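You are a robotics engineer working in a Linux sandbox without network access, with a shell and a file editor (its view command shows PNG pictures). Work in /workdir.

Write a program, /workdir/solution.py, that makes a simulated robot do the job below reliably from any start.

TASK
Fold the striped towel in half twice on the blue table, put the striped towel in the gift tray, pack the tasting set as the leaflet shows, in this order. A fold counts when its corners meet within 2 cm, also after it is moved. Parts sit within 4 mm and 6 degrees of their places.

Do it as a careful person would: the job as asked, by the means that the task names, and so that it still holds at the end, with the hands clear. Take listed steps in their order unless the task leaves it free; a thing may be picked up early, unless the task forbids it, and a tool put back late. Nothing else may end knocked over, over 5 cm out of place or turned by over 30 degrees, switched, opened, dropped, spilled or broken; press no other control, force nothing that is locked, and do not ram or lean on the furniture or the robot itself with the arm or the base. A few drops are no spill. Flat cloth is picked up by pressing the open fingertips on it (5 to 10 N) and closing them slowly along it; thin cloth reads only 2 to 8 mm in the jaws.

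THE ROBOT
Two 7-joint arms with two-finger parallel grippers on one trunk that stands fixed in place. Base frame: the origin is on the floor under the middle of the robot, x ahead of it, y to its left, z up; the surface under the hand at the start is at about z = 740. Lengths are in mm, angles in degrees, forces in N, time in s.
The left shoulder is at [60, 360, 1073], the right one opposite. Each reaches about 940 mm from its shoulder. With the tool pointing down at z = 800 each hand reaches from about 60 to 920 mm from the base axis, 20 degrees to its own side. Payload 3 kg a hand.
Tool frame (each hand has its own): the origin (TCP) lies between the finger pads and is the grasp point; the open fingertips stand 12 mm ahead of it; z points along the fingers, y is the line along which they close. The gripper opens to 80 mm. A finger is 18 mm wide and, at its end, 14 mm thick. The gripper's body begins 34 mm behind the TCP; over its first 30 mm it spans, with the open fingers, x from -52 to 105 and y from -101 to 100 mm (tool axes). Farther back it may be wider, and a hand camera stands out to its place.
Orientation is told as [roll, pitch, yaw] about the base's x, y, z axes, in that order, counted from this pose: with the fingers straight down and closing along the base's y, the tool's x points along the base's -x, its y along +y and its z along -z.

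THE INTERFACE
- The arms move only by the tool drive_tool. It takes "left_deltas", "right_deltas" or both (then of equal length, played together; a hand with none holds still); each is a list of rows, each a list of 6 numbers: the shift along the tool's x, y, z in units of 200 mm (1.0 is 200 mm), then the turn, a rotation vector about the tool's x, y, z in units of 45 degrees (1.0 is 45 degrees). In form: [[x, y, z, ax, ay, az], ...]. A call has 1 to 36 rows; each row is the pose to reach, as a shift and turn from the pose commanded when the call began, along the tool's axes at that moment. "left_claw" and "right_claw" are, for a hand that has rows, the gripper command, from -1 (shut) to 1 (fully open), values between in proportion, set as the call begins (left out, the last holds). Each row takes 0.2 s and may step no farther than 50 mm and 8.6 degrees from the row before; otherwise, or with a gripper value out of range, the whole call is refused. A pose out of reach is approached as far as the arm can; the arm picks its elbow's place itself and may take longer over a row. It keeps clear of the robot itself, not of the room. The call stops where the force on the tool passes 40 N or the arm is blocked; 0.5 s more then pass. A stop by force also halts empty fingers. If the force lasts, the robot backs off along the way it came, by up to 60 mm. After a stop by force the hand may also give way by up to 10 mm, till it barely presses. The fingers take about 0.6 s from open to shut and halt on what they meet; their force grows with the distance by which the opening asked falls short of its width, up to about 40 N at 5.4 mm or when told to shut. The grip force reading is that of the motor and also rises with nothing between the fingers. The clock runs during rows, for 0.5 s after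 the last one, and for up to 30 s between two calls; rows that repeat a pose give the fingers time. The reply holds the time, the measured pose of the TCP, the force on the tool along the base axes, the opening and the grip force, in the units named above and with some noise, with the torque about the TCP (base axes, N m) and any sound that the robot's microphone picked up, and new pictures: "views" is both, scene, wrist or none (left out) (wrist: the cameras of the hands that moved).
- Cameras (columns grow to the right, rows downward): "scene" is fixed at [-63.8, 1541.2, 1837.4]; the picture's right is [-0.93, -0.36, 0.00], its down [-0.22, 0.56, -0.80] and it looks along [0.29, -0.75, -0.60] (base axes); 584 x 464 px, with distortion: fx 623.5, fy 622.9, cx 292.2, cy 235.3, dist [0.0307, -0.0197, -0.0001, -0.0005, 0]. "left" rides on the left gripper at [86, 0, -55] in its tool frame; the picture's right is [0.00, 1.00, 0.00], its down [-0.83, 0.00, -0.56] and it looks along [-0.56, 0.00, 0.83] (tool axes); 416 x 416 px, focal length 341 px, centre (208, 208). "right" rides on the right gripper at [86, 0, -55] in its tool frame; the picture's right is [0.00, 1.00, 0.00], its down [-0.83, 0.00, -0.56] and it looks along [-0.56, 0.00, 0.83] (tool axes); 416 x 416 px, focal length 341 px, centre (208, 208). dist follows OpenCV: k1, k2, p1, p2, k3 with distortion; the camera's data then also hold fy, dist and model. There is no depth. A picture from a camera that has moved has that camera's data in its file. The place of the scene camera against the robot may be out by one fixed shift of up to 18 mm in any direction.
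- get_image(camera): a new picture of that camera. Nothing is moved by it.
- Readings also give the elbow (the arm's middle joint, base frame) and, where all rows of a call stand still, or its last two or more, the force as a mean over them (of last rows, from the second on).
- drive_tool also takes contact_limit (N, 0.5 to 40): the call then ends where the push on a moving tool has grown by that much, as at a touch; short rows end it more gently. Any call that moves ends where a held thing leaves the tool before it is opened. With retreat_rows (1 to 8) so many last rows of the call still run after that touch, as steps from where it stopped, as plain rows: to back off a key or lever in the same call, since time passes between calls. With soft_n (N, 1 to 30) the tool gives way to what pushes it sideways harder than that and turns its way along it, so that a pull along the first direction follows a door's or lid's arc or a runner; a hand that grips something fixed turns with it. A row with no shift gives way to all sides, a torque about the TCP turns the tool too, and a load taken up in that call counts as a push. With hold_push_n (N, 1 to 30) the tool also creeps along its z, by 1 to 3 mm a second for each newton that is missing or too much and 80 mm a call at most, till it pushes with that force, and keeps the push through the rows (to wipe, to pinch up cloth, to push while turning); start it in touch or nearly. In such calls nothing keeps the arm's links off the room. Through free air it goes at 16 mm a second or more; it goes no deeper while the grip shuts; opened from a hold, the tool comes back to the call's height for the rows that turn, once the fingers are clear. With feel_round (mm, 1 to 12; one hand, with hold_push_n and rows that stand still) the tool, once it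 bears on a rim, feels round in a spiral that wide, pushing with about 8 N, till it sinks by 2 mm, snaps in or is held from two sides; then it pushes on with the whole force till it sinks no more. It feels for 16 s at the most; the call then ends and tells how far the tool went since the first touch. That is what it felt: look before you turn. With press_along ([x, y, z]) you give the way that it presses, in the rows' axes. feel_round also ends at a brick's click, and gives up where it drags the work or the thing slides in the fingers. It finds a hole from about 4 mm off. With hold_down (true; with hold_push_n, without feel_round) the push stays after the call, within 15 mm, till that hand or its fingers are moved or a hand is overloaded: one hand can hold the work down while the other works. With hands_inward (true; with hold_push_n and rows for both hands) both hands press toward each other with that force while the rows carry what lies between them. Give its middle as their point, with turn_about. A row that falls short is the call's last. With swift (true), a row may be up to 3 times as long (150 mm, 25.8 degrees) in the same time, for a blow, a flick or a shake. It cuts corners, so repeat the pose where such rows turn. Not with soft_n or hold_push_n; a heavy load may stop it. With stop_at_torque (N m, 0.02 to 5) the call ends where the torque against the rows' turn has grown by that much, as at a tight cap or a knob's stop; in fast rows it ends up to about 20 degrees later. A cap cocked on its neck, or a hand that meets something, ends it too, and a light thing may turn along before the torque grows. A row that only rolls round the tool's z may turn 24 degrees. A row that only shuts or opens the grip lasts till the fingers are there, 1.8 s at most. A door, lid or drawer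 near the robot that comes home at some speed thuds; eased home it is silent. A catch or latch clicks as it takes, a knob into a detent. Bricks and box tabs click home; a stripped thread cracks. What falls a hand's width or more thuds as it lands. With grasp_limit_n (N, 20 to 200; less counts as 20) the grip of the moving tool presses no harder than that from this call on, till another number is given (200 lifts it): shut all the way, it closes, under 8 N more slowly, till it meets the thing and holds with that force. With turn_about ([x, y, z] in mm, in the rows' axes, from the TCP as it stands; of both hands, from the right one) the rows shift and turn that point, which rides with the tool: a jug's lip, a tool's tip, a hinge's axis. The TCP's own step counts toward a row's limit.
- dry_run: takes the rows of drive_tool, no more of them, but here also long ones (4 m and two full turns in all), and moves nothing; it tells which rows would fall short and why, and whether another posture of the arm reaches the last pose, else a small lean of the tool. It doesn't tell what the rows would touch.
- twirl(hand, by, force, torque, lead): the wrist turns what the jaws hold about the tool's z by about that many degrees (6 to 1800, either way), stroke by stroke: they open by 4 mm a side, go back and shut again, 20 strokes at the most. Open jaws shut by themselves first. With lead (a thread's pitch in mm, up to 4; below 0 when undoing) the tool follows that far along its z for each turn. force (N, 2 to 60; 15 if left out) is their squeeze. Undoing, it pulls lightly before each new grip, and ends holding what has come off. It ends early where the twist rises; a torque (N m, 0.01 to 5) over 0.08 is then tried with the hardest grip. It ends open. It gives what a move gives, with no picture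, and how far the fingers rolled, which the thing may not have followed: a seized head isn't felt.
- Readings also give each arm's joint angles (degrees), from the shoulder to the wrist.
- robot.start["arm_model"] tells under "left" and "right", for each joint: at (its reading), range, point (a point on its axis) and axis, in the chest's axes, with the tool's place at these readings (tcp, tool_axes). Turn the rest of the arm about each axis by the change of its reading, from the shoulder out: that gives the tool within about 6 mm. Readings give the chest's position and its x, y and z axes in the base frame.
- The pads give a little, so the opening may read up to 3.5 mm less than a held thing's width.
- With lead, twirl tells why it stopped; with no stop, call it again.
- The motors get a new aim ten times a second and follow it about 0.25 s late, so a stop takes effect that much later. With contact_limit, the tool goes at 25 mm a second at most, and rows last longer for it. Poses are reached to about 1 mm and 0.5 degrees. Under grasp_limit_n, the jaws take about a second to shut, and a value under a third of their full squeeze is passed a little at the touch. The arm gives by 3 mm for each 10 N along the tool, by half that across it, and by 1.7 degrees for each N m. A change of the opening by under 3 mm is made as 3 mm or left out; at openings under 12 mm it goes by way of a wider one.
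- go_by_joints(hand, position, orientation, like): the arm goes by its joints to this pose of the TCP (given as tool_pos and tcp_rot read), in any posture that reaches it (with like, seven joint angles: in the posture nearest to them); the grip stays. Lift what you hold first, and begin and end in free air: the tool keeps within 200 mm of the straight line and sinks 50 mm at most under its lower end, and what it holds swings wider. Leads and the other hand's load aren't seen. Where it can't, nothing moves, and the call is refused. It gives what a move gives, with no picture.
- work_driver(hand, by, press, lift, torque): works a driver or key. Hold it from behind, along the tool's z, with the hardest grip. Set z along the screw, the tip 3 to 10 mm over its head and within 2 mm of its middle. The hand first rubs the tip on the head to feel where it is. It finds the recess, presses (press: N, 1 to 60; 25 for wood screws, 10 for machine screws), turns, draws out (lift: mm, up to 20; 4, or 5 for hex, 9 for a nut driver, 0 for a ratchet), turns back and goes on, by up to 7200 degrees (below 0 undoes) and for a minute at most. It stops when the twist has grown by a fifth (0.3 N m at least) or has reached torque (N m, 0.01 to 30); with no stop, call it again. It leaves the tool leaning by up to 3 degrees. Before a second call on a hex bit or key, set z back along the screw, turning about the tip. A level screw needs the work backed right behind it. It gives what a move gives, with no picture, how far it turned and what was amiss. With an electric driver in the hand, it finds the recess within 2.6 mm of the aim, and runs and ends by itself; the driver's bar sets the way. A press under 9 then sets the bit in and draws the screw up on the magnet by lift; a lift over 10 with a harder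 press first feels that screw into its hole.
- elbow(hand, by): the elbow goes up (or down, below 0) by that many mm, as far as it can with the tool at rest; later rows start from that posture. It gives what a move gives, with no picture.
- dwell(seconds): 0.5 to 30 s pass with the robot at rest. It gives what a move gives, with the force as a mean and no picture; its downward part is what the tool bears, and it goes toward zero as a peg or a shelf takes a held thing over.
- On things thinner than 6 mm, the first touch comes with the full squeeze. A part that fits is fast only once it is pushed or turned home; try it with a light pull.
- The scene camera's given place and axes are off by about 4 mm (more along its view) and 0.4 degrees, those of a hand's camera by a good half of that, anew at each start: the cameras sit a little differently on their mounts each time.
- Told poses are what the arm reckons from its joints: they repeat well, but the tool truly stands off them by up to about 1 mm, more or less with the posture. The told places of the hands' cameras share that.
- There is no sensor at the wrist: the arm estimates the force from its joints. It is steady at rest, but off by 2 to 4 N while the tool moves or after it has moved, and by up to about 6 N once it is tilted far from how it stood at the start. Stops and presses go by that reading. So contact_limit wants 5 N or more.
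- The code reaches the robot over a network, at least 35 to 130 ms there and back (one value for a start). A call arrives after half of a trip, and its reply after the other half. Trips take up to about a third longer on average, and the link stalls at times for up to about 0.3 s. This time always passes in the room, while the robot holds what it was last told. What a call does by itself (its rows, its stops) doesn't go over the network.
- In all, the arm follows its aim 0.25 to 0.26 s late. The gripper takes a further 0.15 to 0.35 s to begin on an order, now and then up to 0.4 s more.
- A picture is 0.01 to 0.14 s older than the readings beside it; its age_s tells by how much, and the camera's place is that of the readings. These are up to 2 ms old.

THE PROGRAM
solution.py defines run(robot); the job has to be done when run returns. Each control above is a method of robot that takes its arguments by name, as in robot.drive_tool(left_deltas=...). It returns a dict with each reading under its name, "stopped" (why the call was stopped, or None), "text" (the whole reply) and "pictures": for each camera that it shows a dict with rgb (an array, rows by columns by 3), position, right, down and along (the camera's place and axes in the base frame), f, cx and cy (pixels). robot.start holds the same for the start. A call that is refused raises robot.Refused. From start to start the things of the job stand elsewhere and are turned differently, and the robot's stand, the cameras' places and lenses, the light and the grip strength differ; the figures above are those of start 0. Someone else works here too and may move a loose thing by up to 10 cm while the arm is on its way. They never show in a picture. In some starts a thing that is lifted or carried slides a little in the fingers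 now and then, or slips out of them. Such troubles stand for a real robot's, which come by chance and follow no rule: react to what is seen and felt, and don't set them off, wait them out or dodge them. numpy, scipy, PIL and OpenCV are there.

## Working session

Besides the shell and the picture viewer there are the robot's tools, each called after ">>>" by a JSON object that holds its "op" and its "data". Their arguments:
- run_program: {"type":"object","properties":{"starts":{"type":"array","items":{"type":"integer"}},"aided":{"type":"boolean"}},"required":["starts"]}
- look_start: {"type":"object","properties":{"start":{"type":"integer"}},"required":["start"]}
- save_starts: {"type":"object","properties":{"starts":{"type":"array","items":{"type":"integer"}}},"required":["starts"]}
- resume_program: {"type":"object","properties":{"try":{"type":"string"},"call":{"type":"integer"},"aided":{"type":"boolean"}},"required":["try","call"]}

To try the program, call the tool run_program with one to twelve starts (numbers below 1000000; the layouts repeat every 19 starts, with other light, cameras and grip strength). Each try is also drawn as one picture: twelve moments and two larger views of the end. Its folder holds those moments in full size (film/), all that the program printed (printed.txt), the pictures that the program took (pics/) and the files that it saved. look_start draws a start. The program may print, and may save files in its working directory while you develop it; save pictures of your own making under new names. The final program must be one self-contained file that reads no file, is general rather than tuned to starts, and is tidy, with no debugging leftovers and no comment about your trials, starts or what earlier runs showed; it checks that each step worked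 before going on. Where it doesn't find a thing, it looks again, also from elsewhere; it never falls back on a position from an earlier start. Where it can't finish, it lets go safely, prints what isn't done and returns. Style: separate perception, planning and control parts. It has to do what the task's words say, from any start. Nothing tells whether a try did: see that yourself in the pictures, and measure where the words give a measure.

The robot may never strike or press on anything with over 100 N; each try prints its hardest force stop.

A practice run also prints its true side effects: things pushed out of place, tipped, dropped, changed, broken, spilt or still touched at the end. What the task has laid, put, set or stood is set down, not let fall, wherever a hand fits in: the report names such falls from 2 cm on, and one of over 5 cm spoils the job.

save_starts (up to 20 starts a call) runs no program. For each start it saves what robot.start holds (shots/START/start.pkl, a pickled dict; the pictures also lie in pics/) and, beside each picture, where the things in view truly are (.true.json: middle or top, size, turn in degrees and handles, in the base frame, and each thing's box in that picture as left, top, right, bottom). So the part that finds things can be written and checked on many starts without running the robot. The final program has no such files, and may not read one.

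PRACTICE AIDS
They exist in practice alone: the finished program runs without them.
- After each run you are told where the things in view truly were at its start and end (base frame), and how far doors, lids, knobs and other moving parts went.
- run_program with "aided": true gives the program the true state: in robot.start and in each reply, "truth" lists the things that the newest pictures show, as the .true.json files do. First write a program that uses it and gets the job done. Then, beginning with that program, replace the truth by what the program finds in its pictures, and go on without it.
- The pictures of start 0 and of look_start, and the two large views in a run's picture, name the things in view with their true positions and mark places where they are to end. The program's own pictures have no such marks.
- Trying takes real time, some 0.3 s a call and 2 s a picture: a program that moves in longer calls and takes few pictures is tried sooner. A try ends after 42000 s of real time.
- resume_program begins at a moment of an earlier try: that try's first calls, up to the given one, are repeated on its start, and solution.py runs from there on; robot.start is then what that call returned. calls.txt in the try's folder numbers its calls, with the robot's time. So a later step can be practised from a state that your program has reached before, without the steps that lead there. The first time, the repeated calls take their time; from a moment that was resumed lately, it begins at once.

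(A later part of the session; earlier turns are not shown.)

```bash
cd /workdir && cat src/g_scene.py src/h_plan.py src/i_rig.py
```

```text
# ---------------------------------------------------------------- the scene as a whole

# In packing order, as the leaflet shows: the hole, the part it sits on, its foot's height as it enters and when home,
# and whether it has to be pressed on.
Seat = namedtuple("Seat", "hole base entry home snaps", defaults=[False])
SEATS = {
    "green caddy": Seat(-1, None, INSERT_TOP, TRAY_FLOOR),
    "red caddy": Seat(1, None, INSERT_TOP, TRAY_FLOOR),
    "cup": Seat(0, None, INSERT_TOP, TRAY_FLOOR),
    "green lid": Seat(-1, "green caddy", 69.0, 54.0, True),
    "red lid": Seat(1, "red caddy", 69.0, 54.0, True),
    "infuser": Seat(0, "cup", 55.0, 21.0),
    "cup lid": Seat(0, "infuser", 61.0, 54.0),
}


class Scene:
    """What is known of the table and of the things on it."""

    def __init__(self, views, table, tray, towel):
        self.table, self.tray, self.towel = table, tray, towel
        self.loose, self.packed = {}, {}
        known = bare_table(views) | tray.covers(MAP, 15) | self.on_towel(MAP, 15) | ~on_table(table, MAP)
        clutter = morph(morph(~known, cv2.MORPH_OPEN, 80), cv2.MORPH_DILATE, 36) & ~known
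        outside, inside = (cv2.distanceTransform(np.uint8(mask), cv2.DIST_L2, 5) for mask in (~clutter, clutter))
        self.clutter = CELL * (outside - inside)

    def from_clutter(self, points):
        """The distance from the big things that are no part of the job."""
        cells = np.int32((points[..., :2] - MAP_CORNER) / CELL).clip(0, np.subtract(MAP.shape[:2], 1))
        return self.clutter[cells[..., 0], cells[..., 1]]

    def on_towel(self, points, margin):
        low, high = self.towel.min(0) - margin, self.towel.max(0) + margin
        return ((points[..., :2] > low) & (points[..., :2] < high)).all(-1)

    def touches_towel(self, part):
        return cv2.pointPolygonTest(np.float32(self.towel), centre(part)[:2].tolist(), True) > -PART_RADIUS - 8

    def parts(self, but_at=None):
        """All parts, or all but those at a place."""
        parts = [*self.loose.values(), *self.packed.values()]
        return [part for part in parts if but_at is None or apart(centre(part), but_at) > 20]

    def update(self, found):
        """Takes in newly found loose parts and forgets any that were thought to stand in their places."""
        kept = {name: part for name, part in self.loose.items()
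                if all(apart(centre(part), centre(new)) > 38 for new in found.values())}
        self.loose = {**kept, **found}

    def move_tray(self, tray):
        self.tray = tray
        self.packed = {name: upright(name, tray.hole(SEATS[name].hole), SEATS[name].home) for name in self.packed}

    def is_home(self, part):
        seat = SEATS[part.name]
        return tilt(part) < 10 and norm(part.foot - above(self.tray.hole(seat.hole), seat.home)) < 7

    def is_possible(self, part):
        """Whether a part could be there: in its seat, or else clear of the clutter and the packed parts."""
        beneath = [other for other in self.packed.values() if apart(centre(part), other.foot) < 40]
        on_top = all(hull(part)[:, 2].min() > hull(other)[:, 2].max() - 3 for other in beneath)
        return self.is_home(part) or (on_top and self.from_clutter(part.foot) > 15)

    def supports(self, name):
        """Places and heights in the tray at which a part could rest."""
        grid, tray = MAP[::16, ::16, :2], self.tray
        return [*((place, 13.0 if tray.contains(place, 0) else INSERT_TOP) for place in grid[tray.covers(grid, 10)]),
                *((tray.hole(index), TRAY_FLOOR) for index in (-1, 0, 1)), (tray.hole(SEATS[name].hole), SEATS[name].home),
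                *((part.foot[:2], hull(part)[:, 2].max() - TABLE) for part in self.packed.values())]

    def find_parts(self, views, lost=None):
        """The loose parts that the views show; one that was lost may also lie fallen over or in the tray."""
        places = [place for place in likely_places(views, self.table)
                  if self.from_clutter(place) > 0 and not self.tray.covers(place, 10)]
        guesses = [upright(name, place) for name in KINDS if name not in (*self.packed, lost) for place in places]
        if lost:
            supports = [(place, 0.0) for place in places] + self.supports(lost)
            guesses += [part for place, height in supports for part in stances(lost, place, height)]
        return recognise(views, guesses, 25, self.is_possible)


def measure_seat(view, scene, name):
    """The exact place of the hole or of the part that a part goes into, and the share of its rims found."""
    seat = SEATS[name]
    if seat.base:
        base = measure_standing(view, scene.packed[seat.base])
        return Fit(base.foot[:2], base.score)
    return fit_outline([view], hole_outline, scene.tray.hole(seat.hole), [5.0, 5.0], (12, 6, 3), gilding)


def lies_in_tray(patch, tray):
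    """Whether the towel's patch lies within the tray's compartment."""
    return patch is not None and tray.contains(MAP[patch], 8).mean() > 0.93


# ======================================================================================
# Planning
# ======================================================================================

# ---------------------------------------------------------------- poses, reach and room

CLUTTER_HEIGHT, TRAY_HEIGHT = 280.0, 24.0
FEASIBLE = 40.0  # the highest cost of a pose that can still be taken


def shifted(pose, shift):
    return pose[0] + shift, pose[1]


def backed(pose, distance):
    """The pose drawn back along the fingers."""
    return shifted(pose, -distance * pose[1][:, 2])


def look_pose(target, distance, yaw, pitch):
    """The pose from which the hand's camera has a point in the middle of its picture."""
    rotation = attitude(yaw, pitch)
    return target - rotation @ (CAMERA_AT + distance * CAMERA_ALONG), rotation


def twisted(hand, place, twist):
    """The yaw that is turned inward by a twist from the line that leads from a shoulder to a place."""
    return bearing(place[:2] - SHOULDER[hand]) - SIDE[hand] * twist


def wrist_angles(hand, pose):
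    """The tool's twist, pitch and roll."""
    roll, pitch, yaw = Rotation.from_matrix(pose[1] @ attitude(0)).as_euler("xyz", degrees=True)
    return np.array([wrap(SIDE[hand] * (twisted(hand, pose[0], 0) - yaw), 45), pitch, roll])


def strain(hand, pose):
    """How far a pose lies outside the arm's easy reach."""
    wrist = backed(pose, 212)[0]
    radius = apart(wrist, SHOULDER[hand])
    stretch = max(325 - radius, np.hypot(radius - 88, wrist[2] - 1073) - 690, 0)
    return stretch + 2 * max(abs(wrist_angles(hand, pose)[0] - 45) - 150, 0)


def overreach(hand, places):
    """How far places lie too deep in the other arm's half."""
    return np.maximum(-SIDE[hand] * places[..., 1] - 150, 0)


def lattice(xs, ys, z):
    return np.stack(np.meshgrid(xs, ys, [z]), -1).reshape(-1, 3)


def hand_points(opening):
    """Points on the underside of the hand's body, camera and fingers, in the tool's axes."""
    across = opening / 2 + np.array([0, 14, 26])
    return np.concatenate([lattice([-26, 0, 26], np.linspace(-101, 101, 9), -36),
                           lattice([-52], [-16, 16], -33), lattice([65, 85, 105], [-14, 14], -42),
                           lattice([-11, 11], [-across[2], across[2]], -15),
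                           lattice([-9, 9], np.r_[-across[:2], across[:2]], 12)])


def placed(points, pose):
    return pose[0] + points @ pose[1].T


def obstacles(scene, points, but_at=None):
    """For the tray and each part: the level distances of points from it, and the z of its top."""
    parts = [(apart(points, centre(part)) - PART_RADIUS, hull(part)[:, 2].max()) for part in scene.parts(but_at)]
    return [(scene.tray.outside(points), TABLE + TRAY_HEIGHT), *parts]


def clutter_gap(scene, points):
    return np.maximum(scene.from_clutter(points), points[..., 2] - TABLE - CLUTTER_HEIGHT).min(-1)


def cost(scene, hand, poses, opening, but_at=None):
    """How near the worst of some poses comes to other things and to the end of the arm's reach."""
    def of(pose):
        points = placed(hand_points(opening), pose)
        gaps = [np.maximum(distances, points[:, 2] - height).min() for distances, height in obstacles(scene, points, but_at)]
        shares = [strain(hand, pose) / 20, 1 - clutter_gap(scene, points) / 20, *(1 - np.array(gaps) / 11)]
        return FEASIBLE * (np.clip(shares, 0, None) ** 2).sum()

    return max(map(of, poses))


def route(scene, hand, start, goal, points, lowest):
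    """Poses that carry the points from start to goal, round the shoulder and the clutter and low over the rest."""
    first, last = wrist_angles(hand, start), wrist_angles(hand, goal)
    inmost = min(350, apart(start[0], SHOULDER[hand]), apart(goal[0], SHOULDER[hand]))

    def level(bulge, early, late):
        pieces = max((apart(start[0], goal[0]) + bulge) / 35, np.abs(last - first).max() / 6.5 / (late - early))
        for t in np.linspace(0, 1, int(pieces) + 2):
            position = (1 - t) * start[0] + t * goal[0] - X * bulge * np.sin(np.pi * t)
            outward = position[:2] - SHOULDER[hand]
            position[:2] = SHOULDER[hand] + outward * max(1, inmost / norm(outward))
            twist, pitch, roll = first + (last - first) * np.clip((t - early) / (late - early), 0, 1)
            yield position, attitude(twisted(hand, position, twist), pitch, roll)

    def effort(poses):
        gaps = clutter_gap(scene, np.array([placed(points, pose) for pose in poses]))
        return len(poses) + ((30 - gaps).clip(0) ** 2).sum() / 15

    def rise(pose):
        under = placed(points, pose)
        floor = np.max([np.where(distances < 15, height, TABLE) for distances, height in obstacles(scene, under)], 0)
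        return max((floor + 18 - under[:, 2]).max(), TABLE + lowest - pose[0][2])

    poses = min((list(level(bulge, *spell)) for bulge in (0, 70, 140) for spell in ((0, 1), (0, 0.5), (0.5, 1))), key=effort)
    needed = np.array([pose[0][2] + rise(pose) for pose in poses])
    needed[[0, -1]] = np.maximum(needed[[0, -1]], (start[0][2], goal[0][2]))
    slope = max(22, abs(goal[0][2] - start[0][2]) / len(poses))
    steps = np.abs(np.subtract.outer(np.arange(len(poses)), np.arange(len(poses))))
    heights = (needed - slope * (steps - 1).clip(0)).max(1)
    return [(np.r_[position[:2], height], rotation) for (position, rotation), height in zip(poses, heights)] + [goal]


def rest_pose(hand, aside, height=260.0):
    """A relaxed pose, some way out to the hand's own side."""
    place = np.array([400.0, SIDE[hand] * max(aside, 400.0)])
    return above(place, height), attitude(twisted(hand, place, 0))


def survey_poses(table, towel_y):
    """Pairs of poses from which the table is seen from different sides."""
    return [{hand: look_pose(above((table.edge + ahead, towel_y + SIDE[hand] * aside), 0), 560, SIDE[hand] * yaw, 8)
             for hand in HANDS} for ahead, aside, yaw in ((390, 400, 45), (260, 300, -45))]


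def close_poses(place):
    """A pair of poses from which the towel is seen from both sides."""
    return {hand: look_pose(above(place + (30, SIDE[hand] * 120), 0), 420, -SIDE[hand] * 20, 12) for hand in HANDS}


def watch_pose(scene, hand, target, distance, twist):
    """The easiest pose, near a given twist, from which a point is seen."""
    poses = [look_pose(target, distance, twisted(hand, target, twist + more), pitch)
             for pitch in (12, 22, 0, 34, -12, 46) for more in (0, 40, 90)]
    return min(poses, key=lambda pose: cost(scene, hand, [pose], 64))


# ---------------------------------------------------------------- handling the parts

Option = namedtuple("Option", "cost hand yaw pitch")
TWISTS, LEANS = range(-100, 200, 10), (0, -12, 12, -24, 24, 35)
LEAN_OVER, LEAN_BACK = 47, -33  # as far as the hand can lean near the table
HOVER = 80.0  # the tool's height over a part from which that is measured


def opening_for(part):
    return 76 if tilt(part) > 10 else max(KINDS[part.name].width + 14, 40)


def grip_pose(part, option):
    """The pose in which the jaws hold a part, near its upper end."""
    along = KINDS[part.name].grip
    point = part.foot + part.axes[:, 2] * (along if tilt(part) < 120 else tallness(part.name) - along)
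    height = max(point[2], hull(part)[:, 2].min() + 15) + 9 * abs(np.sin(np.radians(option.pitch)))
    return np.r_[point[:2], height], attitude(option.yaw, option.pitch)


def hover_pose(part, option, height=HOVER):
    pose = grip_pose(part, option)
    return backed(pose, hull(part)[:, 2].max() - pose[0][2] + height)


def aim_pose(name, place, option):
    """The pose from which both a part in the jaws and its seat are in view."""
    pose = grip_pose(upright(name, place, SEATS[name].entry + 62), option)
    return shifted(pose, -36 * pose[1][:, 0])


def rated_grip(scene, part, hand, yaw, pitch):
    option = Option(0, hand, yaw, pitch)
    poses = [grip_pose(part, option), hover_pose(part, option)]
    return option._replace(cost=cost(scene, hand, poses, opening_for(part), centre(part)) + overreach(hand, part.foot)
                           + 0.02 * abs(wrist_angles(hand, poses[0])[0] - 20) + 0.4 * abs(pitch))


def table_option(scene, hand, part, pitches=LEANS):
    """The best way to take an upright part or to set it down."""
    return min(rated_grip(scene, part, hand, twisted(hand, part.foot, twist), pitch) for twist in TWISTS for pitch in pitches)


def seat_option(scene, hand, name):
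    """The best way to put a part in its seat."""
    def rated(twist, pitch):
        option = Option(0, hand, twisted(hand, place, twist), pitch)
        home = grip_pose(part, option)
        crowding = cost(scene, hand, [home, shifted(home, Z * 70), aim_pose(name, place, option)], opening_for(part) - 4, place)
        return option._replace(cost=crowding + abs(pitch) + 0.05 * abs(wrap(option.yaw - scene.tray.row, 0, 180)) + 0.02 * abs(twist - 20))

    place = scene.tray.hole(SEATS[name].hole)
    part = upright(name, place, SEATS[name].home)
    return min(rated(twist, pitch) for twist in TWISTS for pitch in LEANS[:3])


def free_spot(scene, name, near, hands, least_y=-np.inf, room=110.0, reach=720.0):
    """A place for a part, as near to another as may be, that some hands reach; and what it lacks."""
    table, places = scene.table, MAP[::6, ::6].reshape(-1, 3)
    x, y = places[:, 0], places[:, 1]
    lacks = [table.edge + room - 40 - x, table.right + room - 50 - y, y - table.left + room - 50, least_y - y,
             room + 30 - scene.from_clutter(places), room - scene.tray.outside(places)]
    for hand in hands:
        radii = apart(places, SHOULDER[hand])
        lacks += [360 - radii, radii - reach, overreach(hand, places - SIDE[hand] * Y * 30)]
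    lacks += [room - apart(places, centre(part)) for part in scene.parts() if part.name != name]
    lack = np.clip(lacks, 0, None).sum(0)
    best = np.argmin(apart(places, near) + 20 * lack)
    return places[best], lack[best]
< truncated lines 311-330 >
...aws = np.arange(0, 360, 15) if tilt(part) > 170 else pointing + np.array([0, 180])
    plain = min(rated_grip(scene, part, hand, yaw, pitch) for hand in HANDS for yaw in yaws for pitch in LEANS)
    leaning = [rated_grip(scene, part, hand, yaw, LEAN_OVER) for hand in HANDS for yaw in yaws
               if abs(wrap(yaw - twisted(hand, part.foot, 0))) < 65 and (tilt(part) > 170 or yaw == pointing)]
    grip = min((option for option in leaning if option.cost < FEASIBLE), default=plain)
    spot = free_spot(scene, part.name, part.foot, [grip.hand], room=165, reach=590)[0]
    outward = twisted(grip.hand, spot, 0)
    if grip is plain:
        rotation = attitude(outward + (0 if tilt(part) > 170 else grip.yaw - pointing), grip.pitch)
    else:
        rotation = attitude(outward, LEAN_BACK)
    held = in_tool(part, grip_pose(part, grip))
    return grip, (resting(part.name, spot[:2], 0, rotation @ held.axes).foot - rotation @ held.foot, rotation)


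def in_tool(part, pose):
    return part._replace(foot=(part.foot - pose[0]) @ pose[1], axes=pose[1].T @ part.axes)


def in_base(part, pose):
    return part._replace(foot=placed(part.foot, pose), axes=pose[1] @ part.axes)


def setting_pose(held, pose, foot):
    """The pose, turned as little as may be from another, that stands the part in the jaws upright on a point."""
    axis = np.cross(pose[1] @ held.axes[:, 2], Z)
    rotation = Rotation.from_rotvec(axis / np.sinc(np.arcsin(norm(axis)) / np.pi)).as_matrix() @ pose[1]
    return foot - rotation @ held.foot, rotation


# ---------------------------------------------------------------- folding the towel

PINCH_INSET, STRIP_SETBACK, OVERHANG = 8.0, 35.0, 18.0
DIAGONAL = -127.0  # the way from the folded towel's open corner to its closed one
PAGE_YAW = {"left": -90.0, "right": 90.0}


def strip_middle(towel):
    """The y at which the towel is folded: near where it lies, and where both hands get at the table's edge."""
    return float(np.clip(towel[:, 1].mean() - 10, -25, 30))


def folding_limit(scene):
    """The x and y up to which folding needs the table clear."""
    far, left = scene.towel.max(0)
    return np.array([max(scene.table.edge + 440, far + 100), max(strip_middle(scene.towel) + 215, left + 35)])


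def parting(scene, part):
    """Where one hand holds the towel down, and the level pull by which the other frees a part that touches it."""
    outward = bearing(part.foot[:2] - scene.towel.mean(0))

    def crowding(swerve):
        end = part.foot + 70 * heading(outward + swerve)
        gaps = [apart(end, centre(other)) for other in scene.parts(part.foot)]
        return 0.1 * abs(swerve) - min(*gaps, scene.from_clutter(end) - 40, 110)

    anchor = above(part.foot - 175 * heading(outward), 0), attitude(outward, -12)
    return anchor, 70 * heading(outward + min(range(-40, 41, 20), key=crowding))


def first_fold(scene):
    """Both hands pinch the middle line, lift the towel till its halves hang together, and lay it down sideways.

    Gives for each hand the pinch, the path that hangs the towel and the path that lays it.
    """
    near, far = scene.towel[:2].mean(0), scene.towel[2:].mean(0)
    yaw = bearing(far - near)
    inward, left = heading(yaw) * PINCH_INSET, heading(yaw + 90) * 1.5
    pinches = {"right": above(near, 0) + inward + left, "left": above(far, 0) - inward + left}
    landing = above((scene.table.edge + STRIP_SETBACK + PINCH_INSET, strip_middle(scene.towel) - STRIP_WIDTH / 2), 0)
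    ends = {"right": landing, "left": landing + X * apart(*pinches.values())}

    def awkwardness(lean):
        poses = [(pinches["left"] + Z * 12, attitude(yaw, lean)), (ends["left"] + Z * 19, attitude(0, lean))]
        return max(strain("left", pose) ** 2 / 10 - min(clutter_gap(scene, placed(hand_points(42), pose)), 0) for pose in poses) - lean

    lean = min(range(0, -24, -4), key=awkwardness)
    leans = {"left": lean, "right": lean if strain("right", (landing, attitude(0, lean))) == 0 else 0}
    plan, width = {}, STRIP_WIDTH
    for hand in HANDS:
        pinch = (pinches[hand], attitude(yaw, leans[hand]))
        path = [(ends[hand] + (0, back, height), attitude(0, leans[hand])) for back, height in
                ((width + 67, width + 25), (width + 52, width + 8), (width - 30, width - 14), (52, 72), (18, 35), (0, 19))]
        plan[hand] = pinch, [shifted(pinch, Z * 72), shifted(pinch, Z * (width + 27)), path[0]], path[1:]
    return plan


def slide_to_edge(table, strip):
    """How far along x the strip has to go for its near end to overhang the table's edge."""
    return table.edge - OVERHANG + TOWEL_DEPTH - strip[2:, 0].mean()


def page_pose(hand, x, y, height, lean):
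    """A pose with the jaws closing along x, their tips leaning forward."""
    return above((x, y), height), turn(Y, -lean) @ attitude(PAGE_YAW[hand])


def fingertip_pose(hand, x, y, height, lean, opening):
    """The page pose that brings the lower fingertip to a place."""
    position, rotation = page_pose(hand, x, y, height, lean)
    return position + turn(Y, -lean) @ (opening / 2, 0, 12), rotation


def second_fold(table, strip):
    """Both hands scoop up the end that overhangs the table's edge and turn it over like a page.

    Gives for each hand the fingertip's path, the poses in which the jaws close to each opening, and the page's path.
    """
    edge, far = table.edge, strip[2:, 0].mean()
    crease, drift = far - PACKAGE_DEPTH, strip[3, 1] - strip[0, 1] + 4
    plan = {}
    for hand, y in (("left", strip[0, 1] - 22), ("right", strip[0, 1] - 171)):
        scoop = [fingertip_pose(hand, edge + x, y, height, lean, 80) for x, height, lean in
                 ((-26, 100, 18), (-26, 25, 18), (-20, -18, 18), (-8, -18, 18), (0, 0, 26), (6, 14, 32))]
        closing = {opening: fingertip_pose(hand, edge + x, y, height, 32, opening) for opening, x, height in
                   ((50, 10, 22), (24, 13, 28), (0, 15, 32))}
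        page = [page_pose(hand, x, y + share * drift, height, lean) for x, share, height, lean in
                ((edge + 40, 0.3, 80, 20), (crease - 30, 0.6, 135, 8), (crease + 20, 1, 150, 0),
                 (crease + 72, 1, 120, -13), (far - 30, 1, 70, -22))]
        plan[hand] = scoop, closing, page
    return plan


def page_landing(hand, pose, far):
    """The pose that lays the page's end on the far end of the lower half."""
    return page_pose(hand, far - 11, pose[0][1], 28, -22)


def page_retreat(hand, pose):
    """The path on which the opened jaws leave the laid page."""
    x, y, height = pose[0] - Z * TABLE
    return [page_pose(hand, x + ahead, y, height + up, lean) for ahead, up, lean in ((22, 4, -22), (24, 40, -11), (-40, 150, 0))]


def trail(start, facing, controls):
    """A pinch pulled along a cubic curve: its places, the way the towel then points, and how slantwise it is pulled."""
    t = np.linspace(0, 1, 41)[:, None]
    places = (1 - t) ** 3 * start + 3 * t * (1 - t) * ((1 - t) * controls[0] + t * controls[1]) + t ** 3 * controls[2]
    facings, slants = [facing], []
    for step in np.diff(places, axis=0):
        slants.append(np.radians(wrap(bearing(step) - facings[-1])))
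        facings.append(facings[-1] + np.degrees(slants[-1] - 2 * np.arctan(np.tan(slants[-1] / 2) * np.exp(-norm(step) / 130))))
    return places[1:], np.array(facings[1:]), np.array(slants)


def drag_to_tray(scene, corner, facing):
    """The right hand pinches the closed corner and draws the folded towel, which trails it, into the compartment.

    Gives the pinch and the path.
    """
    start, edge = corner - 16 * heading(facing)[:2], scene.table.edge
    final = wrap(scene.tray.row + DIAGONAL, -90, 180)
    ends = [scene.tray.compartment() + reach * heading(final)[:2] for reach in (100, 94, 88)]
    end = min(ends, key=lambda place: cost(scene, "right", [(above(place, 60), attitude(final + 180, 12))], 36) // 10)

    def badness(values):
        places, facings, slants = trail(start, facing, [values[:2], values[2:], end])
        lengths, radii = apart(places, np.vstack([start, places[:-1]])), apart(places, SHOULDER["right"])
        x, middle = places[:, 0], places[:, 0] - 100 * heading(facings)[:, 0]
        excess = [315 - radii, radii - 780, edge + 40 - x, edge + 100 - middle,
                  x - max(end[0], edge + 340), middle - max(end[0] + 100, edge + 310)]
        return (facings[-1] - final) ** 2 + lengths @ (0.02 + 0.1 * slants ** 4) + (np.clip(excess, 0, None) ** 2).mean(1).sum()

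    guesses = [np.r_[start + 100 * heading(outset)[:2], end - 150 * heading(final)[:2]] for outset in (facing, -60)]
    fits = [minimize(badness, guess, method="Nelder-Mead", options={"maxfev": 400, "xatol": 2, "fatol": 0.2}) for guess in guesses]
    values = min(fits, key=lambda fit: fit.fun).x
    places, facings, _ = trail(start, facing, [values[:2], values[2:], end])
    gone = np.cumsum(apart(places, np.vstack([start, places[:-1]])))
    left = gone[-1] - gone
    heights, leans = np.minimum(np.minimum(25 + 0.8 * gone, 70), 40 + 0.5 * left), 12 * (1 - left / 150).clip(0)
    path = [(above(place, height), attitude(angle + 180, lean)) for place, height, angle, lean in zip(places, heights, facings, leans)]
    pinch = above(start, 22 if scene.tray.covers(start, 35) else 3), attitude(facing + 180)
    return pinch, path[1::2] + [shifted(path[-1], -Z * 11)]


# ======================================================================================
# Control
# ======================================================================================

def rotation_vector(start, end):
    return Rotation.from_matrix(start.T @ end).as_rotvec()


def rows_along(paths, step, spin):
    """Poses that lead the hands through their paths together, at most a step and a spin apart."""
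    count = max(map(len, paths.values()))
    paths = {hand: path + path[-1:] * (count - len(path)) for hand, path in paths.items()}
    rows = {hand: [] for hand in paths}
    for k in range(count - 1):
        legs = {hand: (path[k + 1][0] - path[k][0], rotation_vector(path[k][1], path[k + 1][1])) for hand, path in paths.items()}
        pieces = int(np.ceil(max(max(norm(shift) / step, np.degrees(norm(swing)) / spin, 1) for shift, swing in legs.values())))
        for hand, (shift, swing) in legs.items():
            position, rotation = paths[hand][k]
            rows[hand] += [(position + t * shift, rotation @ Rotation.from_rotvec(t * swing).as_matrix())
                           for t in np.arange(1, pieces + 1) / pieces]
    return rows


class Rig:
    """The two hands and their cameras."""

    def __init__(self, robot):
        self.robot, self.readings = robot, robot.start
        self.cameras = {hand: Camera() for hand in HANDS}

    def pose(self, hand):
        roll, pitch, yaw = self.readings[hand + "_tcp_rot"]
        return np.array(self.readings[hand + "_tool_pos"], float), attitude(yaw, pitch, roll)

    def gap(self, hand):
        return self.readings[hand + "_finger_gap"]

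    def play(self, rows, jaws=None, **options):
        """One call of the robot, with the jaws' opening in mm; tells why it was stopped, if it was."""
        for hand, poses in rows.items():
            position, rotation = self.pose(hand)
            options[hand + "_deltas"] = [np.r_[(p - position) @ rotation / 200, rotation_vector(rotation, r) * 4 / np.pi].tolist()
                                         for p, r in poses]
            if jaws is not None:
                options[hand + "_claw"] = float(jaws / 40 - 1)
        self.readings = self.robot.drive_tool(**options)
        return self.readings["stopped"]

    def stay(self, hands, rows=1, **options):
        return self.play({hand: [self.pose(hand)] * rows for hand in hands}, **options)

    def set_jaws(self, hands, opening, **options):
        """Opens or shuts the jaws; as a stop by force halts them, they are then told again."""
        if self.stay(hands, jaws=opening, **options):
            self.stay(hands, 2, jaws=opening)

    def move(self, paths, step=45.0, spin=7.5, **options):
        """Moves hands along paths; tells whether the touch that was felt for came."""
        rows = rows_along({hand: [self.pose(hand), *path] for hand, path in paths.items()}, step, spin)
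        for first in range(0, max(map(len, rows.values())), 36):
            batch = {hand: poses[first:first + 36] for hand, poses in rows.items()}
            stopped = self.play(batch, **options)
            if stopped and "as much as was asked" in stopped:
                return True
            if stopped:
                raise Trouble(stopped.split(";")[0])
            if "short by" in self.readings["text"] and any(norm(self.pose(hand)[0] - batch[hand][-1][0]) > 8 for hand in batch):
                raise Trouble("a pose is out of reach")
        return False

    def shift(self, hands, *shifts, **options):
        """Moves hands through places given from where they are."""
        return self.move({hand: [shifted(self.pose(hand), shift) for shift in shifts] for hand in hands}, **options)

    def feel(self, hand, pose, step=4.0):
        """Goes slowly toward a pose; tells whether something was met."""
        return self.move({hand: [pose]}, step, contact_limit=6)

    def look(self, *hands):
        self.stay(hands, views="wrist")
        return [self.cameras[hand].view(self.readings["pictures"][hand], self.pose(hand), self.gap(hand)) for hand in hands]

    def press_on_cloth(self, hand, pose, opening, push, **options):
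        """Sets the open fingertips on the cloth that lies at a pose."""
        self.move({hand: [shifted(pose, Z * 17)]}, 12, jaws=opening)
        self.stay([hand], 5, hold_push_n=push, **options)

    def pinch(self, hand, pose, opening, push):
        """Gathers the cloth that lies at a pose, a little below the hand, between the fingertips."""
        for more in (0, 2, 4):
            self.press_on_cloth(hand, pose, opening, push + more)
            self.set_jaws([hand], 0, grasp_limit_n=30, hold_push_n=push + more)
            if self.gap(hand) > 1.5:
                return
            self.move({hand: [self.pose(hand)] * 3 + [shifted(pose, Z * 45)]}, jaws=opening)
        raise Trouble("the towel could not be pinched")

    def is_contorted(self, hand):
        """Whether the elbow has drifted far from the upright plane of the arm."""
        return np.abs(self.readings[hand + "_joint angles"][2:5:2]).max() > 25

    def straighten(self, hand):
        """Brings the arm back to its plain posture, with the tool where it is."""
        _, shoulder, _, elbow, _, wrist, _ = self.readings[hand + "_joint angles"]
        pose = self.pose(hand)
        like = [-SIDE[hand] * twisted(hand, pose[0], 0), -abs(shoulder), 0, elbow, 0, wrist, -wrist_angles(hand, pose)[0]]
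        self.readings = self.robot.go_by_joints(hand=hand, position=pose[0].tolist(),
                                                orientation=list(self.readings[hand + "_tcp_rot"]), like=[*map(float, like)])
```

```bash
cd /workdir && cat src/j_job.py
```

```text
# ======================================================================================
# The job
# ======================================================================================

class Worker:
    """Gets the hands about the table and finds out what is on it."""

    def __init__(self, robot):
        self.rig, self.scene = Rig(robot), None
        self.held = {}  # by hand, the part in its jaws, in the tool's axes
        self.lost_at = {}  # by name, where a part was last

    def way(self, hand, goal):
        points, lowest = hand_points(70), 110
        if hand in self.held:
            points, lowest = np.vstack([points, hull(self.held[hand])]), 0
        return route(self.scene, hand, self.rig.pose(hand), goal, points, lowest)

    def go(self, goals, **options):
        self.rig.move({hand: self.way(hand, goal) for hand, goal in goals.items()}, **options)

    def rest(self, hand, aside=0.0):
        """Takes an empty hand out of the way."""
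        contorted = self.rig.is_contorted(hand)
        self.go({hand: rest_pose(hand, aside, 340 if contorted else 240)})
        if contorted:
            self.rig.straighten(hand)

    def travel(self, hand, goal, **options):
        """Takes one hand anywhere; the other makes room first."""
        if self.rig.is_contorted(hand) and hand not in self.held:
            self.rest(hand)
        other, way = OTHER[hand], self.way(hand, goal)
        aside = max(SIDE[other] * position[1] for position, _ in way) + 330
        if SIDE[other] * self.rig.pose(other)[0][1] < aside:
            self.rest(other, aside + 25)
        self.rig.move({hand: way}, **options)

    def look_from(self, poses):
        """Views from a pair of poses that are high enough to be reached in a straight line."""
        self.rig.move({hand: [pose] for hand, pose in poses.items()}, jaws=64)
        return self.rig.look(*HANDS)

    def survey(self):
        views = []
        for ahead, aside in ((520, 295), (650, 200), (600, 450)):
            views += self.look_from({hand: look_pose(above((ahead, SIDE[hand] * aside), 0), 600, 0, 26) for hand in HANDS})
            table = find_table(views)
            towel = table and find_cloth(views, table, 2)
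            if towel is not None:
                break
        else:
            raise Trouble("the table and the towel were not found")
        for poses in survey_poses(table, strip_middle(towel)):
            views += self.look_from(poses)
        table, tray = find_table(views), find_tray(views)
        if tray is None:
            views += self.look_from(survey_poses(table, strip_middle(towel) - 150)[0])
            tray = find_tray(views)
        if tray is None:
            raise Trouble("the tray was not found")
        self.scene = Scene(views, table, tray, towel)
        self.scene.loose = self.scene.find_parts(views)

    def watch(self, target, distance, twists):
        """Views of a point, from several sides, by the nearer hand."""
        hand, views = min(HANDS, key=lambda each: apart(target, SHOULDER[each])), []
        for twist in twists:
            self.travel(hand, watch_pose(self.scene, hand, target, distance, twist), jaws=64)
            views += self.rig.look(hand)
        return views

    def find(self, name):
        """Where a loose part is; if that is not known, it is looked for where it was last, then all over the table."""
        scene = self.scene
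        places = [self.lost_at[name]] if name in self.lost_at else []
        places += [(scene.table.edge + ahead, y) for y, ahead in ((350, 180), (350, 450), (0, 250), (-400, 150), (-400, 420))]
        for place in places:
            if name not in scene.loose:
                scene.update(scene.find_parts(self.watch(above(place, 20), 450, (-25, 45)), name))
        if name not in scene.loose:
            raise Trouble(f"the {name} was not found")
        return scene.loose[name]

    def watch_tray(self, twists):
        """Views of the whole tray, whose place is taken anew from them."""
        tray = self.scene.tray
        views = self.watch(above(0.3 * tray.middle + 0.7 * tray.compartment(), 15), 470, twists)
        self.scene.move_tray(find_tray(views) or tray)
        return views


class Packer(Worker):
    """Handles the parts of the tasting set."""

    NUDGES = ((0, 0), (0, 0), (0.9, 0), (-0.9, 0), (0, 0.9), (0, -0.9))

    def confirm(self, hand, part):
        """The exact place of a part below the hand, if it is still about there."""
        view, = self.rig.look(hand)
        rough = refine([view], [paint_likeness(view)], part, 15, 3.0)
        exact = measure_standing(view, rough) if tilt(part) < 10 else rough
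        if rough.score < 0.25 or exact.score < (0.5 if tilt(part) < 10 else 0.35):
            raise Trouble(f"the {part.name} is not where it should be")
        return exact

    def pick(self, name, option):
        rig, hand, part = self.rig, option.hand, self.scene.loose[name]
        self.travel(hand, hover_pose(part, option), jaws=opening_for(part))
        self.lost_at[name] = self.scene.loose.pop(name).foot
        part = self.confirm(hand, part)
        rig.move({hand: [hover_pose(part, option, 24)]}, 30)
        part = self.confirm(hand, part)
        pose = grip_pose(part, option)
        rig.move({hand: [hover_pose(part, option, 18)]})
        if rig.feel(hand, pose, 5) and norm(rig.pose(hand)[0] - pose[0]) > 4 + 6 * (hull(part)[:, 2].min() > TABLE + 1):
            raise Trouble(f"the fingers met something at the {name}")
        rig.set_jaws([hand], 0, grasp_limit_n=25)
        if rig.gap(hand) < 12 or (tilt(part) < 10 and abs(rig.gap(hand) - KINDS[name].width + 1) > 3.5):
            raise Trouble(f"the jaws missed the {name}")
        held = in_tool(part, rig.pose(hand))
        self.held[hand] = held._replace(foot=held.foot - Y * centre(held)[1])

    def measure_grip(self, hand, view):
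        """Checks how the part sits in the jaws."""
        held = self.held[hand]
        if self.rig.gap(hand) < KINDS[held.name].width - 6:
            raise Trouble(f"the {held.name} has slipped out")
        part = measure_held(view, in_base(held, view.tool))
        self.held[hand] = in_tool(part, view.tool)
        return self.held[hand]

    def release(self, hand, rise, opening=0.0):
        part = in_base(self.held.pop(hand), self.rig.pose(hand))
        self.lost_at[part.name] = part.foot
        self.rig.set_jaws([hand], max(self.rig.gap(hand) + 11, opening))
        self.rig.move({hand: [backed(self.rig.pose(hand), rise)]}, 25)

    def set_down(self, hand, spot):
        rig, name = self.rig, self.held[hand].name
        option = table_option(self.scene, hand, upright(name, spot), [wrist_angles(hand, rig.pose(hand))[1]])
        self.travel(hand, grip_pose(upright(name, spot, 22), option))
        held = self.measure_grip(hand, *rig.look(hand))
        rig.feel(hand, setting_pose(held, rig.pose(hand), spot - Z * 5))
        self.scene.loose[name] = upright(name, in_base(held, rig.pose(hand)).foot)
        self.release(hand, 50)

    def stand_up(self, name):
        """Takes a fallen part one step toward standing on its foot."""
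        grip, landing = righting(self.scene, self.scene.loose[name])
        self.pick(name, grip)
        self.travel(grip.hand, shifted(landing, Z * 22))
        self.rig.feel(grip.hand, shifted(landing, -Z * 8))
        self.release(grip.hand, 60, 76)

    def insert(self, option):
        """Lowers the part in the jaws into its seat, aiming anew whenever it catches."""
        rig, scene, hand = self.rig, self.scene, option.hand
        name = self.held[hand].name
        seat = SEATS[name]
        for nudge in self.NUDGES:
            self.travel(hand, aim_pose(name, scene.tray.hole(seat.hole), option))
            view, = rig.look(hand)
            held, target = self.measure_grip(hand, view), measure_seat(view, scene, name)
            if target.support < 0.5:
                self.watch_tray((-25, 45))
                continue
            scene.move_tray(scene.tray._replace(middle=scene.tray.middle + target.values - scene.tray.hole(seat.hole)))
            over = setting_pose(held, view.tool, above(target.values, seat.entry + 4) + view.tool[1][:, :2] @ nudge)
            rig.move({hand: [shifted(over, Z * 56), over]}, 30)
            rig.move({hand: [over]})
            rig.feel(hand, shifted(over, Z * (seat.home - seat.entry - 8)), 2.5)
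            height = in_base(held, rig.pose(hand)).foot[2] - TABLE
            if height < 0.6 * seat.home + 0.4 * seat.entry:
                return
        raise Trouble(f"the {name} does not go in")

    def press_home(self, hand, lid):
        """Presses a caddy's lid down with the fingertips, ever harder, till it snaps on."""
        rig = self.rig
        home = (lid.foot + Z * (tallness(lid.name) + 12), rig.pose(hand)[1])
        rig.move({hand: [shifted(home, Z * 16)] * 3}, jaws=20)
        rig.feel(hand, shifted(home, -Z * 3))
        if rig.pose(hand)[0][2] > home[0][2] + 5:
            raise Trouble(f"the {lid.name} lies askew")
        for push in (12, 30):
            if "snap" not in rig.readings["text"]:
                rig.stay([hand], 8, hold_push_n=push)
        if "snap" not in rig.readings["text"]:
            rig.play({hand: [shifted(rig.pose(hand), -Z * depth) for depth in np.linspace(1, 16, 16)]})
        rig.shift([hand], Z * 30)

    def finish(self, name, option):
        """Presses a part home if it needs that, and checks that it sits in its seat."""
        scene, hand, seat = self.scene, option.hand, SEATS[name]
        home = upright(name, scene.tray.hole(seat.hole), seat.home)
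        if seat.snaps:
            self.press_home(hand, home)
        self.travel(hand, aim_pose(name, home.foot, option), jaws=64)
        part = measure_standing(*self.rig.look(hand), home)
        if part.score < 0.5 or apart(part.foot, home.foot) > 5:
            raise Trouble(f"the {name} is not in its seat")
        scene.packed[name] = part

    def pack(self, name):
        """Packs a part, or else brings it within reach of the hand that can."""
        scene, part = self.scene, self.scene.loose[name]
        seatings = sorted(seat_option(scene, hand, name) for hand in HANDS)
        if scene.is_home(part):
            self.travel(seatings[0].hand, hover_pose(scene.loose.pop(name), seatings[0], 40))
            return self.finish(name, seatings[0])
        for seating in seatings:
            grip = table_option(scene, seating.hand, part, [seating.pitch])
            if grip.cost < FEASIBLE / 2 and seating.cost < seatings[0].cost + FEASIBLE / 2:
                self.pick(name, grip)
                self.insert(seating)
                self.release(grip.hand, 30)
                return self.finish(name, seating)
        grip, spot = relocation(scene, name, [seatings[0].hand])
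        self.pick(name, grip)
        self.set_down(grip.hand, spot)

    def put_away(self, hand):
        """Sets the part in the jaws down on a free spot, or failing that where the hand is."""
        rig, part = self.rig, in_base(self.held[hand], self.rig.pose(hand))
        if tilt(part) < 30:
            with suppress(Trouble):
                return self.set_down(hand, free_spot(self.scene, part.name, part.foot, [hand])[0])
        if rig.gap(hand) > 8:
            height = hull(in_base(self.held[hand], rig.pose(hand)))[:, 2].min() - TABLE
            rig.feel(hand, shifted(rig.pose(hand), -Z * (height + 5)))

    def free_hands(self):
        """Lets go of whatever is still in the jaws and lifts the open hands."""
        rig = self.rig
        for hand in HANDS:
            with suppress(Trouble):
                if hand in self.held and rig.gap(hand) > 8:
                    self.put_away(hand)
            if hand in self.held:
                self.lost_at[self.held.pop(hand).name] = rig.pose(hand)[0]
            if rig.pose(hand)[0][2] < TABLE + 150:
                rig.set_jaws([hand], max(rig.gap(hand), 66))
                with suppress(Trouble):
                    rig.move({hand: [backed(rig.pose(hand), 60)]}, 25)

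    def keep_at(self, name, step, done):
        """Takes a step with a part till the aim is reached; after any trouble the part is found and stood up again."""
        for _ in range(12):
            part = self.find(name)
            if tilt(part) < 10 and done(part):
                return
            try:
                step(name) if tilt(part) < 10 else self.stand_up(name)
            except Trouble as trouble:
                print(f"Trying again: {trouble}.")
                self.free_hands()
            if name in self.scene.packed:
                return
        raise Trouble(f"the {name} could not be handled")

    def pack_set(self):
        for name in SEATS:
            self.keep_at(name, self.pack, lambda part: False)


class Folder(Packer):
    """Handles the towel."""

    def move_aside(self, name):
        """Takes a part out of the way of the folding; the other hand holds the towel down if the part touches it."""
        rig, scene = self.rig, self.scene
        part, (grip, spot) = scene.loose[name], relocation(scene, name, least_y=folding_limit(scene)[1] + 15)
        self.pick(name, grip)
        if scene.touches_towel(part):
            other, (anchor, pull) = OTHER[grip.hand], parting(scene, part)
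            self.go({other: backed(anchor, 45)}, jaws=50)
            rig.press_on_cloth(other, anchor, 50, 9, hold_down=True)
            rig.shift([grip.hand], Z * 1.5, pull + Z * 1.5, step=6)
            rig.shift([grip.hand], Z * 30, step=15)
            rig.move({other: [backed(anchor, 120)]})
        self.set_down(grip.hand, spot)

    def clear_for_folding(self):
        far, left = folding_limit(self.scene)
        for name in SEATS:
            self.keep_at(name, self.move_aside, lambda part: part.foot[0] > far or part.foot[1] > left)

    def inspect_towel(self, place, folds):
        """Measures the towel, which is expected near a place and folded so often; tells how often it is."""
        scene = self.scene
        for _ in range(3):
            self.go(close_poses(place), jaws=64)
            views = self.rig.look(*HANDS)
            scene.table = measure_edge(views, scene.table)
            corners = find_cloth(views, scene.table, 2 * 2 ** folds)
            if corners is not None and count_folds(corners) is not None:
                scene.towel = corners
                return count_folds(corners)
            place = place + (50, 0) if corners is None else corners.mean(0) + (20, 0)
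        raise Trouble("the towel does not lie as it should")

    def fold_once(self):
        rig, plan = self.rig, first_fold(self.scene)
        rig.shift(["left"], Y * 120, jaws=42)
        for hand in HANDS[::-1]:
            self.go({hand: shifted(plan[hand][0], Z * 45)}, jaws=42)
            rig.pinch(hand, plan[hand][0], 42, 6)
        rig.move({hand: hang + hang[-1:] * 3 for hand, (_, hang, _) in plan.items()}, 25)
        rig.move({hand: lay for hand, (_, _, lay) in plan.items()}, 20)
        rig.set_jaws(HANDS, 40)
        rig.shift(HANDS, (0, -8, 20), Z * 170, step=25)
        rig.shift(["left"], (-60, 240, 60))
        return np.mean([lay[-1][0][:2] for _, _, lay in plan.values()], 0) + (0, STRIP_WIDTH / 2), 1

    def draw_to_edge(self):
        """Slides the strip till its near end overhangs the table's edge."""
        rig, strip = self.rig, self.scene.towel
        pose, shift = (above(strip[:2].mean(0) + (44, 0), 1), attitude(0)), slide_to_edge(self.scene.table, strip)
        self.go({"left": shifted(close_poses(strip.mean(0))["left"], Y * 120), "right": shifted(pose, Z * 34)}, jaws=50)
        rig.press_on_cloth("right", pose, 50, 5)
        rig.shift(["right"], X * shift, X * shift, step=6, hold_push_n=5)
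        rig.shift(["right"], Z * 60, step=25)
        return strip.mean(0) + (shift, 0), 1

    def fold_again(self):
        rig, strip = self.rig, self.scene.towel
        plan = second_fold(self.scene.table, strip)
        rig.move({hand: [shifted(scoop[0], (70, SIDE[hand] * 30, 50))] for hand, (scoop, _, _) in plan.items()}, jaws=80)
        rig.move({hand: scoop[:2] for hand, (scoop, _, _) in plan.items()}, 25)
        rig.move({hand: scoop[2:3] for hand, (scoop, _, _) in plan.items()}, 12)
        rig.move({hand: scoop[3:] for hand, (scoop, _, _) in plan.items()}, 6, 3)
        for opening in plan["left"][1]:
            rig.move({hand: [rig.pose(hand), closing[opening]] for hand, (_, closing, _) in plan.items()}, 9, jaws=opening)
        rig.move({hand: page[:3] for hand, (_, _, page) in plan.items()}, 20)
        rig.move({hand: page[3:] for hand, (_, _, page) in plan.items()}, 15)
        far, (right, left) = strip[2:, 0].mean(), strip[2:, 1]
        ends = [blue_begins([view], far + 6, right + 8, left - 8, 2, (18, 8, 3)) for view in rig.look(*HANDS)]
        rig.move({hand: [page_landing(hand, rig.pose(hand), np.clip(end, far - 3, far + 18))] for hand, end in zip(HANDS, ends)}, 12)
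        rig.set_jaws(HANDS, 24)
        rig.move({hand: page_retreat(hand, rig.pose(hand)) for hand in HANDS}, 15)
        rig.move({hand: [shifted(rig.pose(hand), (0, SIDE[hand] * 70, 60))] for hand in HANDS})
        return strip[2:].mean(0) - (PACKAGE_DEPTH / 2, 0), 2

    def let_go_of_towel(self):
        """Lowers the hands that pinch the towel, opens them and lifts them."""
        rig = self.rig
        hands = [hand for hand in HANDS if rig.gap(hand) < 12]
        if hands:
            with suppress(Trouble):
                rig.move({hand: [shifted(rig.pose(hand), Z * min(TABLE + 45 - rig.pose(hand)[0][2], 0))] for hand in hands}, 20)
            rig.set_jaws(hands, 36)
            rig.shift(hands, Z * 120)

    def fold_towel(self):
        expected = self.scene.towel.mean(0), 0
        for _ in range(9):
            folds = self.inspect_towel(*expected)
            if folds == 2:
                return
            at_edge = abs(slide_to_edge(self.scene.table, self.scene.towel)) < 7
            try:
                expected = self.fold_once() if folds == 0 else self.fold_again() if at_edge else self.draw_to_edge()
            except Trouble as trouble:
                print(f"Trying again: {trouble}.")
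                self.let_go_of_towel()
                self.free_hands()
        raise Trouble("the towel could not be folded")

    def lay_in_tray(self):
        rig, scene = self.rig, self.scene
        corner, facing = scene.towel[1], DIAGONAL
        for _ in range(3):
            pinch, path = drag_to_tray(scene, corner, facing)
            try:
                self.travel("right", shifted(pinch, Z * 42), jaws=56)
                rig.pinch("right", pinch, 56, 8)
                rig.move({"right": path}, 25)
            except Trouble as trouble:
                print(f"Trying again: {trouble}.")
            corner = rig.pose("right")[0]
            self.let_go_of_towel()
            views = self.watch_tray([30])
            if lies_in_tray(cloth_patch(views, scene.table, 15), scene.tray):
                return
            patch = cloth_patch(self.watch(above(corner, 10), 520, (-25, 45)), scene.table, 10)
            if patch is None:
                break
            corner = min(rectangle(patch), key=lambda each: apart(each, corner))
            facing = wrap(bearing(corner - rectangle(patch).mean(0)), -90)
        raise Trouble("the towel does not lie within the tray")

    def check_result(self):
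        scene, views = self.scene, self.watch_tray([30])
        if not lies_in_tray(cloth_patch(views, scene.table, 15), scene.tray):
            raise Trouble("the towel no longer lies within the tray")
        likenesses = [paint_likeness(view) for view in views]
        for name in set(SEATS) - {seat.base for seat in SEATS.values()}:
            if best_match(views, likenesses, scene.packed[name], 6, 1.5).score < 0.25:
                raise Trouble(f"the {name} is no longer in its seat")


def run(robot):
    worker = Folder(robot)
    steps = [("look at the table", worker.survey), ("make room for folding", worker.clear_for_folding),
             ("fold the towel twice", worker.fold_towel), ("put the towel in the tray", worker.lay_in_tray),
             ("pack the tasting set", worker.pack_set), ("check the result", worker.check_result)]
    try:
        while steps:
            steps[0][1]()
            steps.pop(0)
    except (Trouble, robot.Refused) as trouble:
        print(f"Stopped: {trouble}. Not done: {', '.join(what for what, _ in steps)}.")
    if worker.scene:
        worker.free_hands()
        for hand in HANDS:
            with suppress(Trouble):
                worker.go({hand: rest_pose(hand, 0)})
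```

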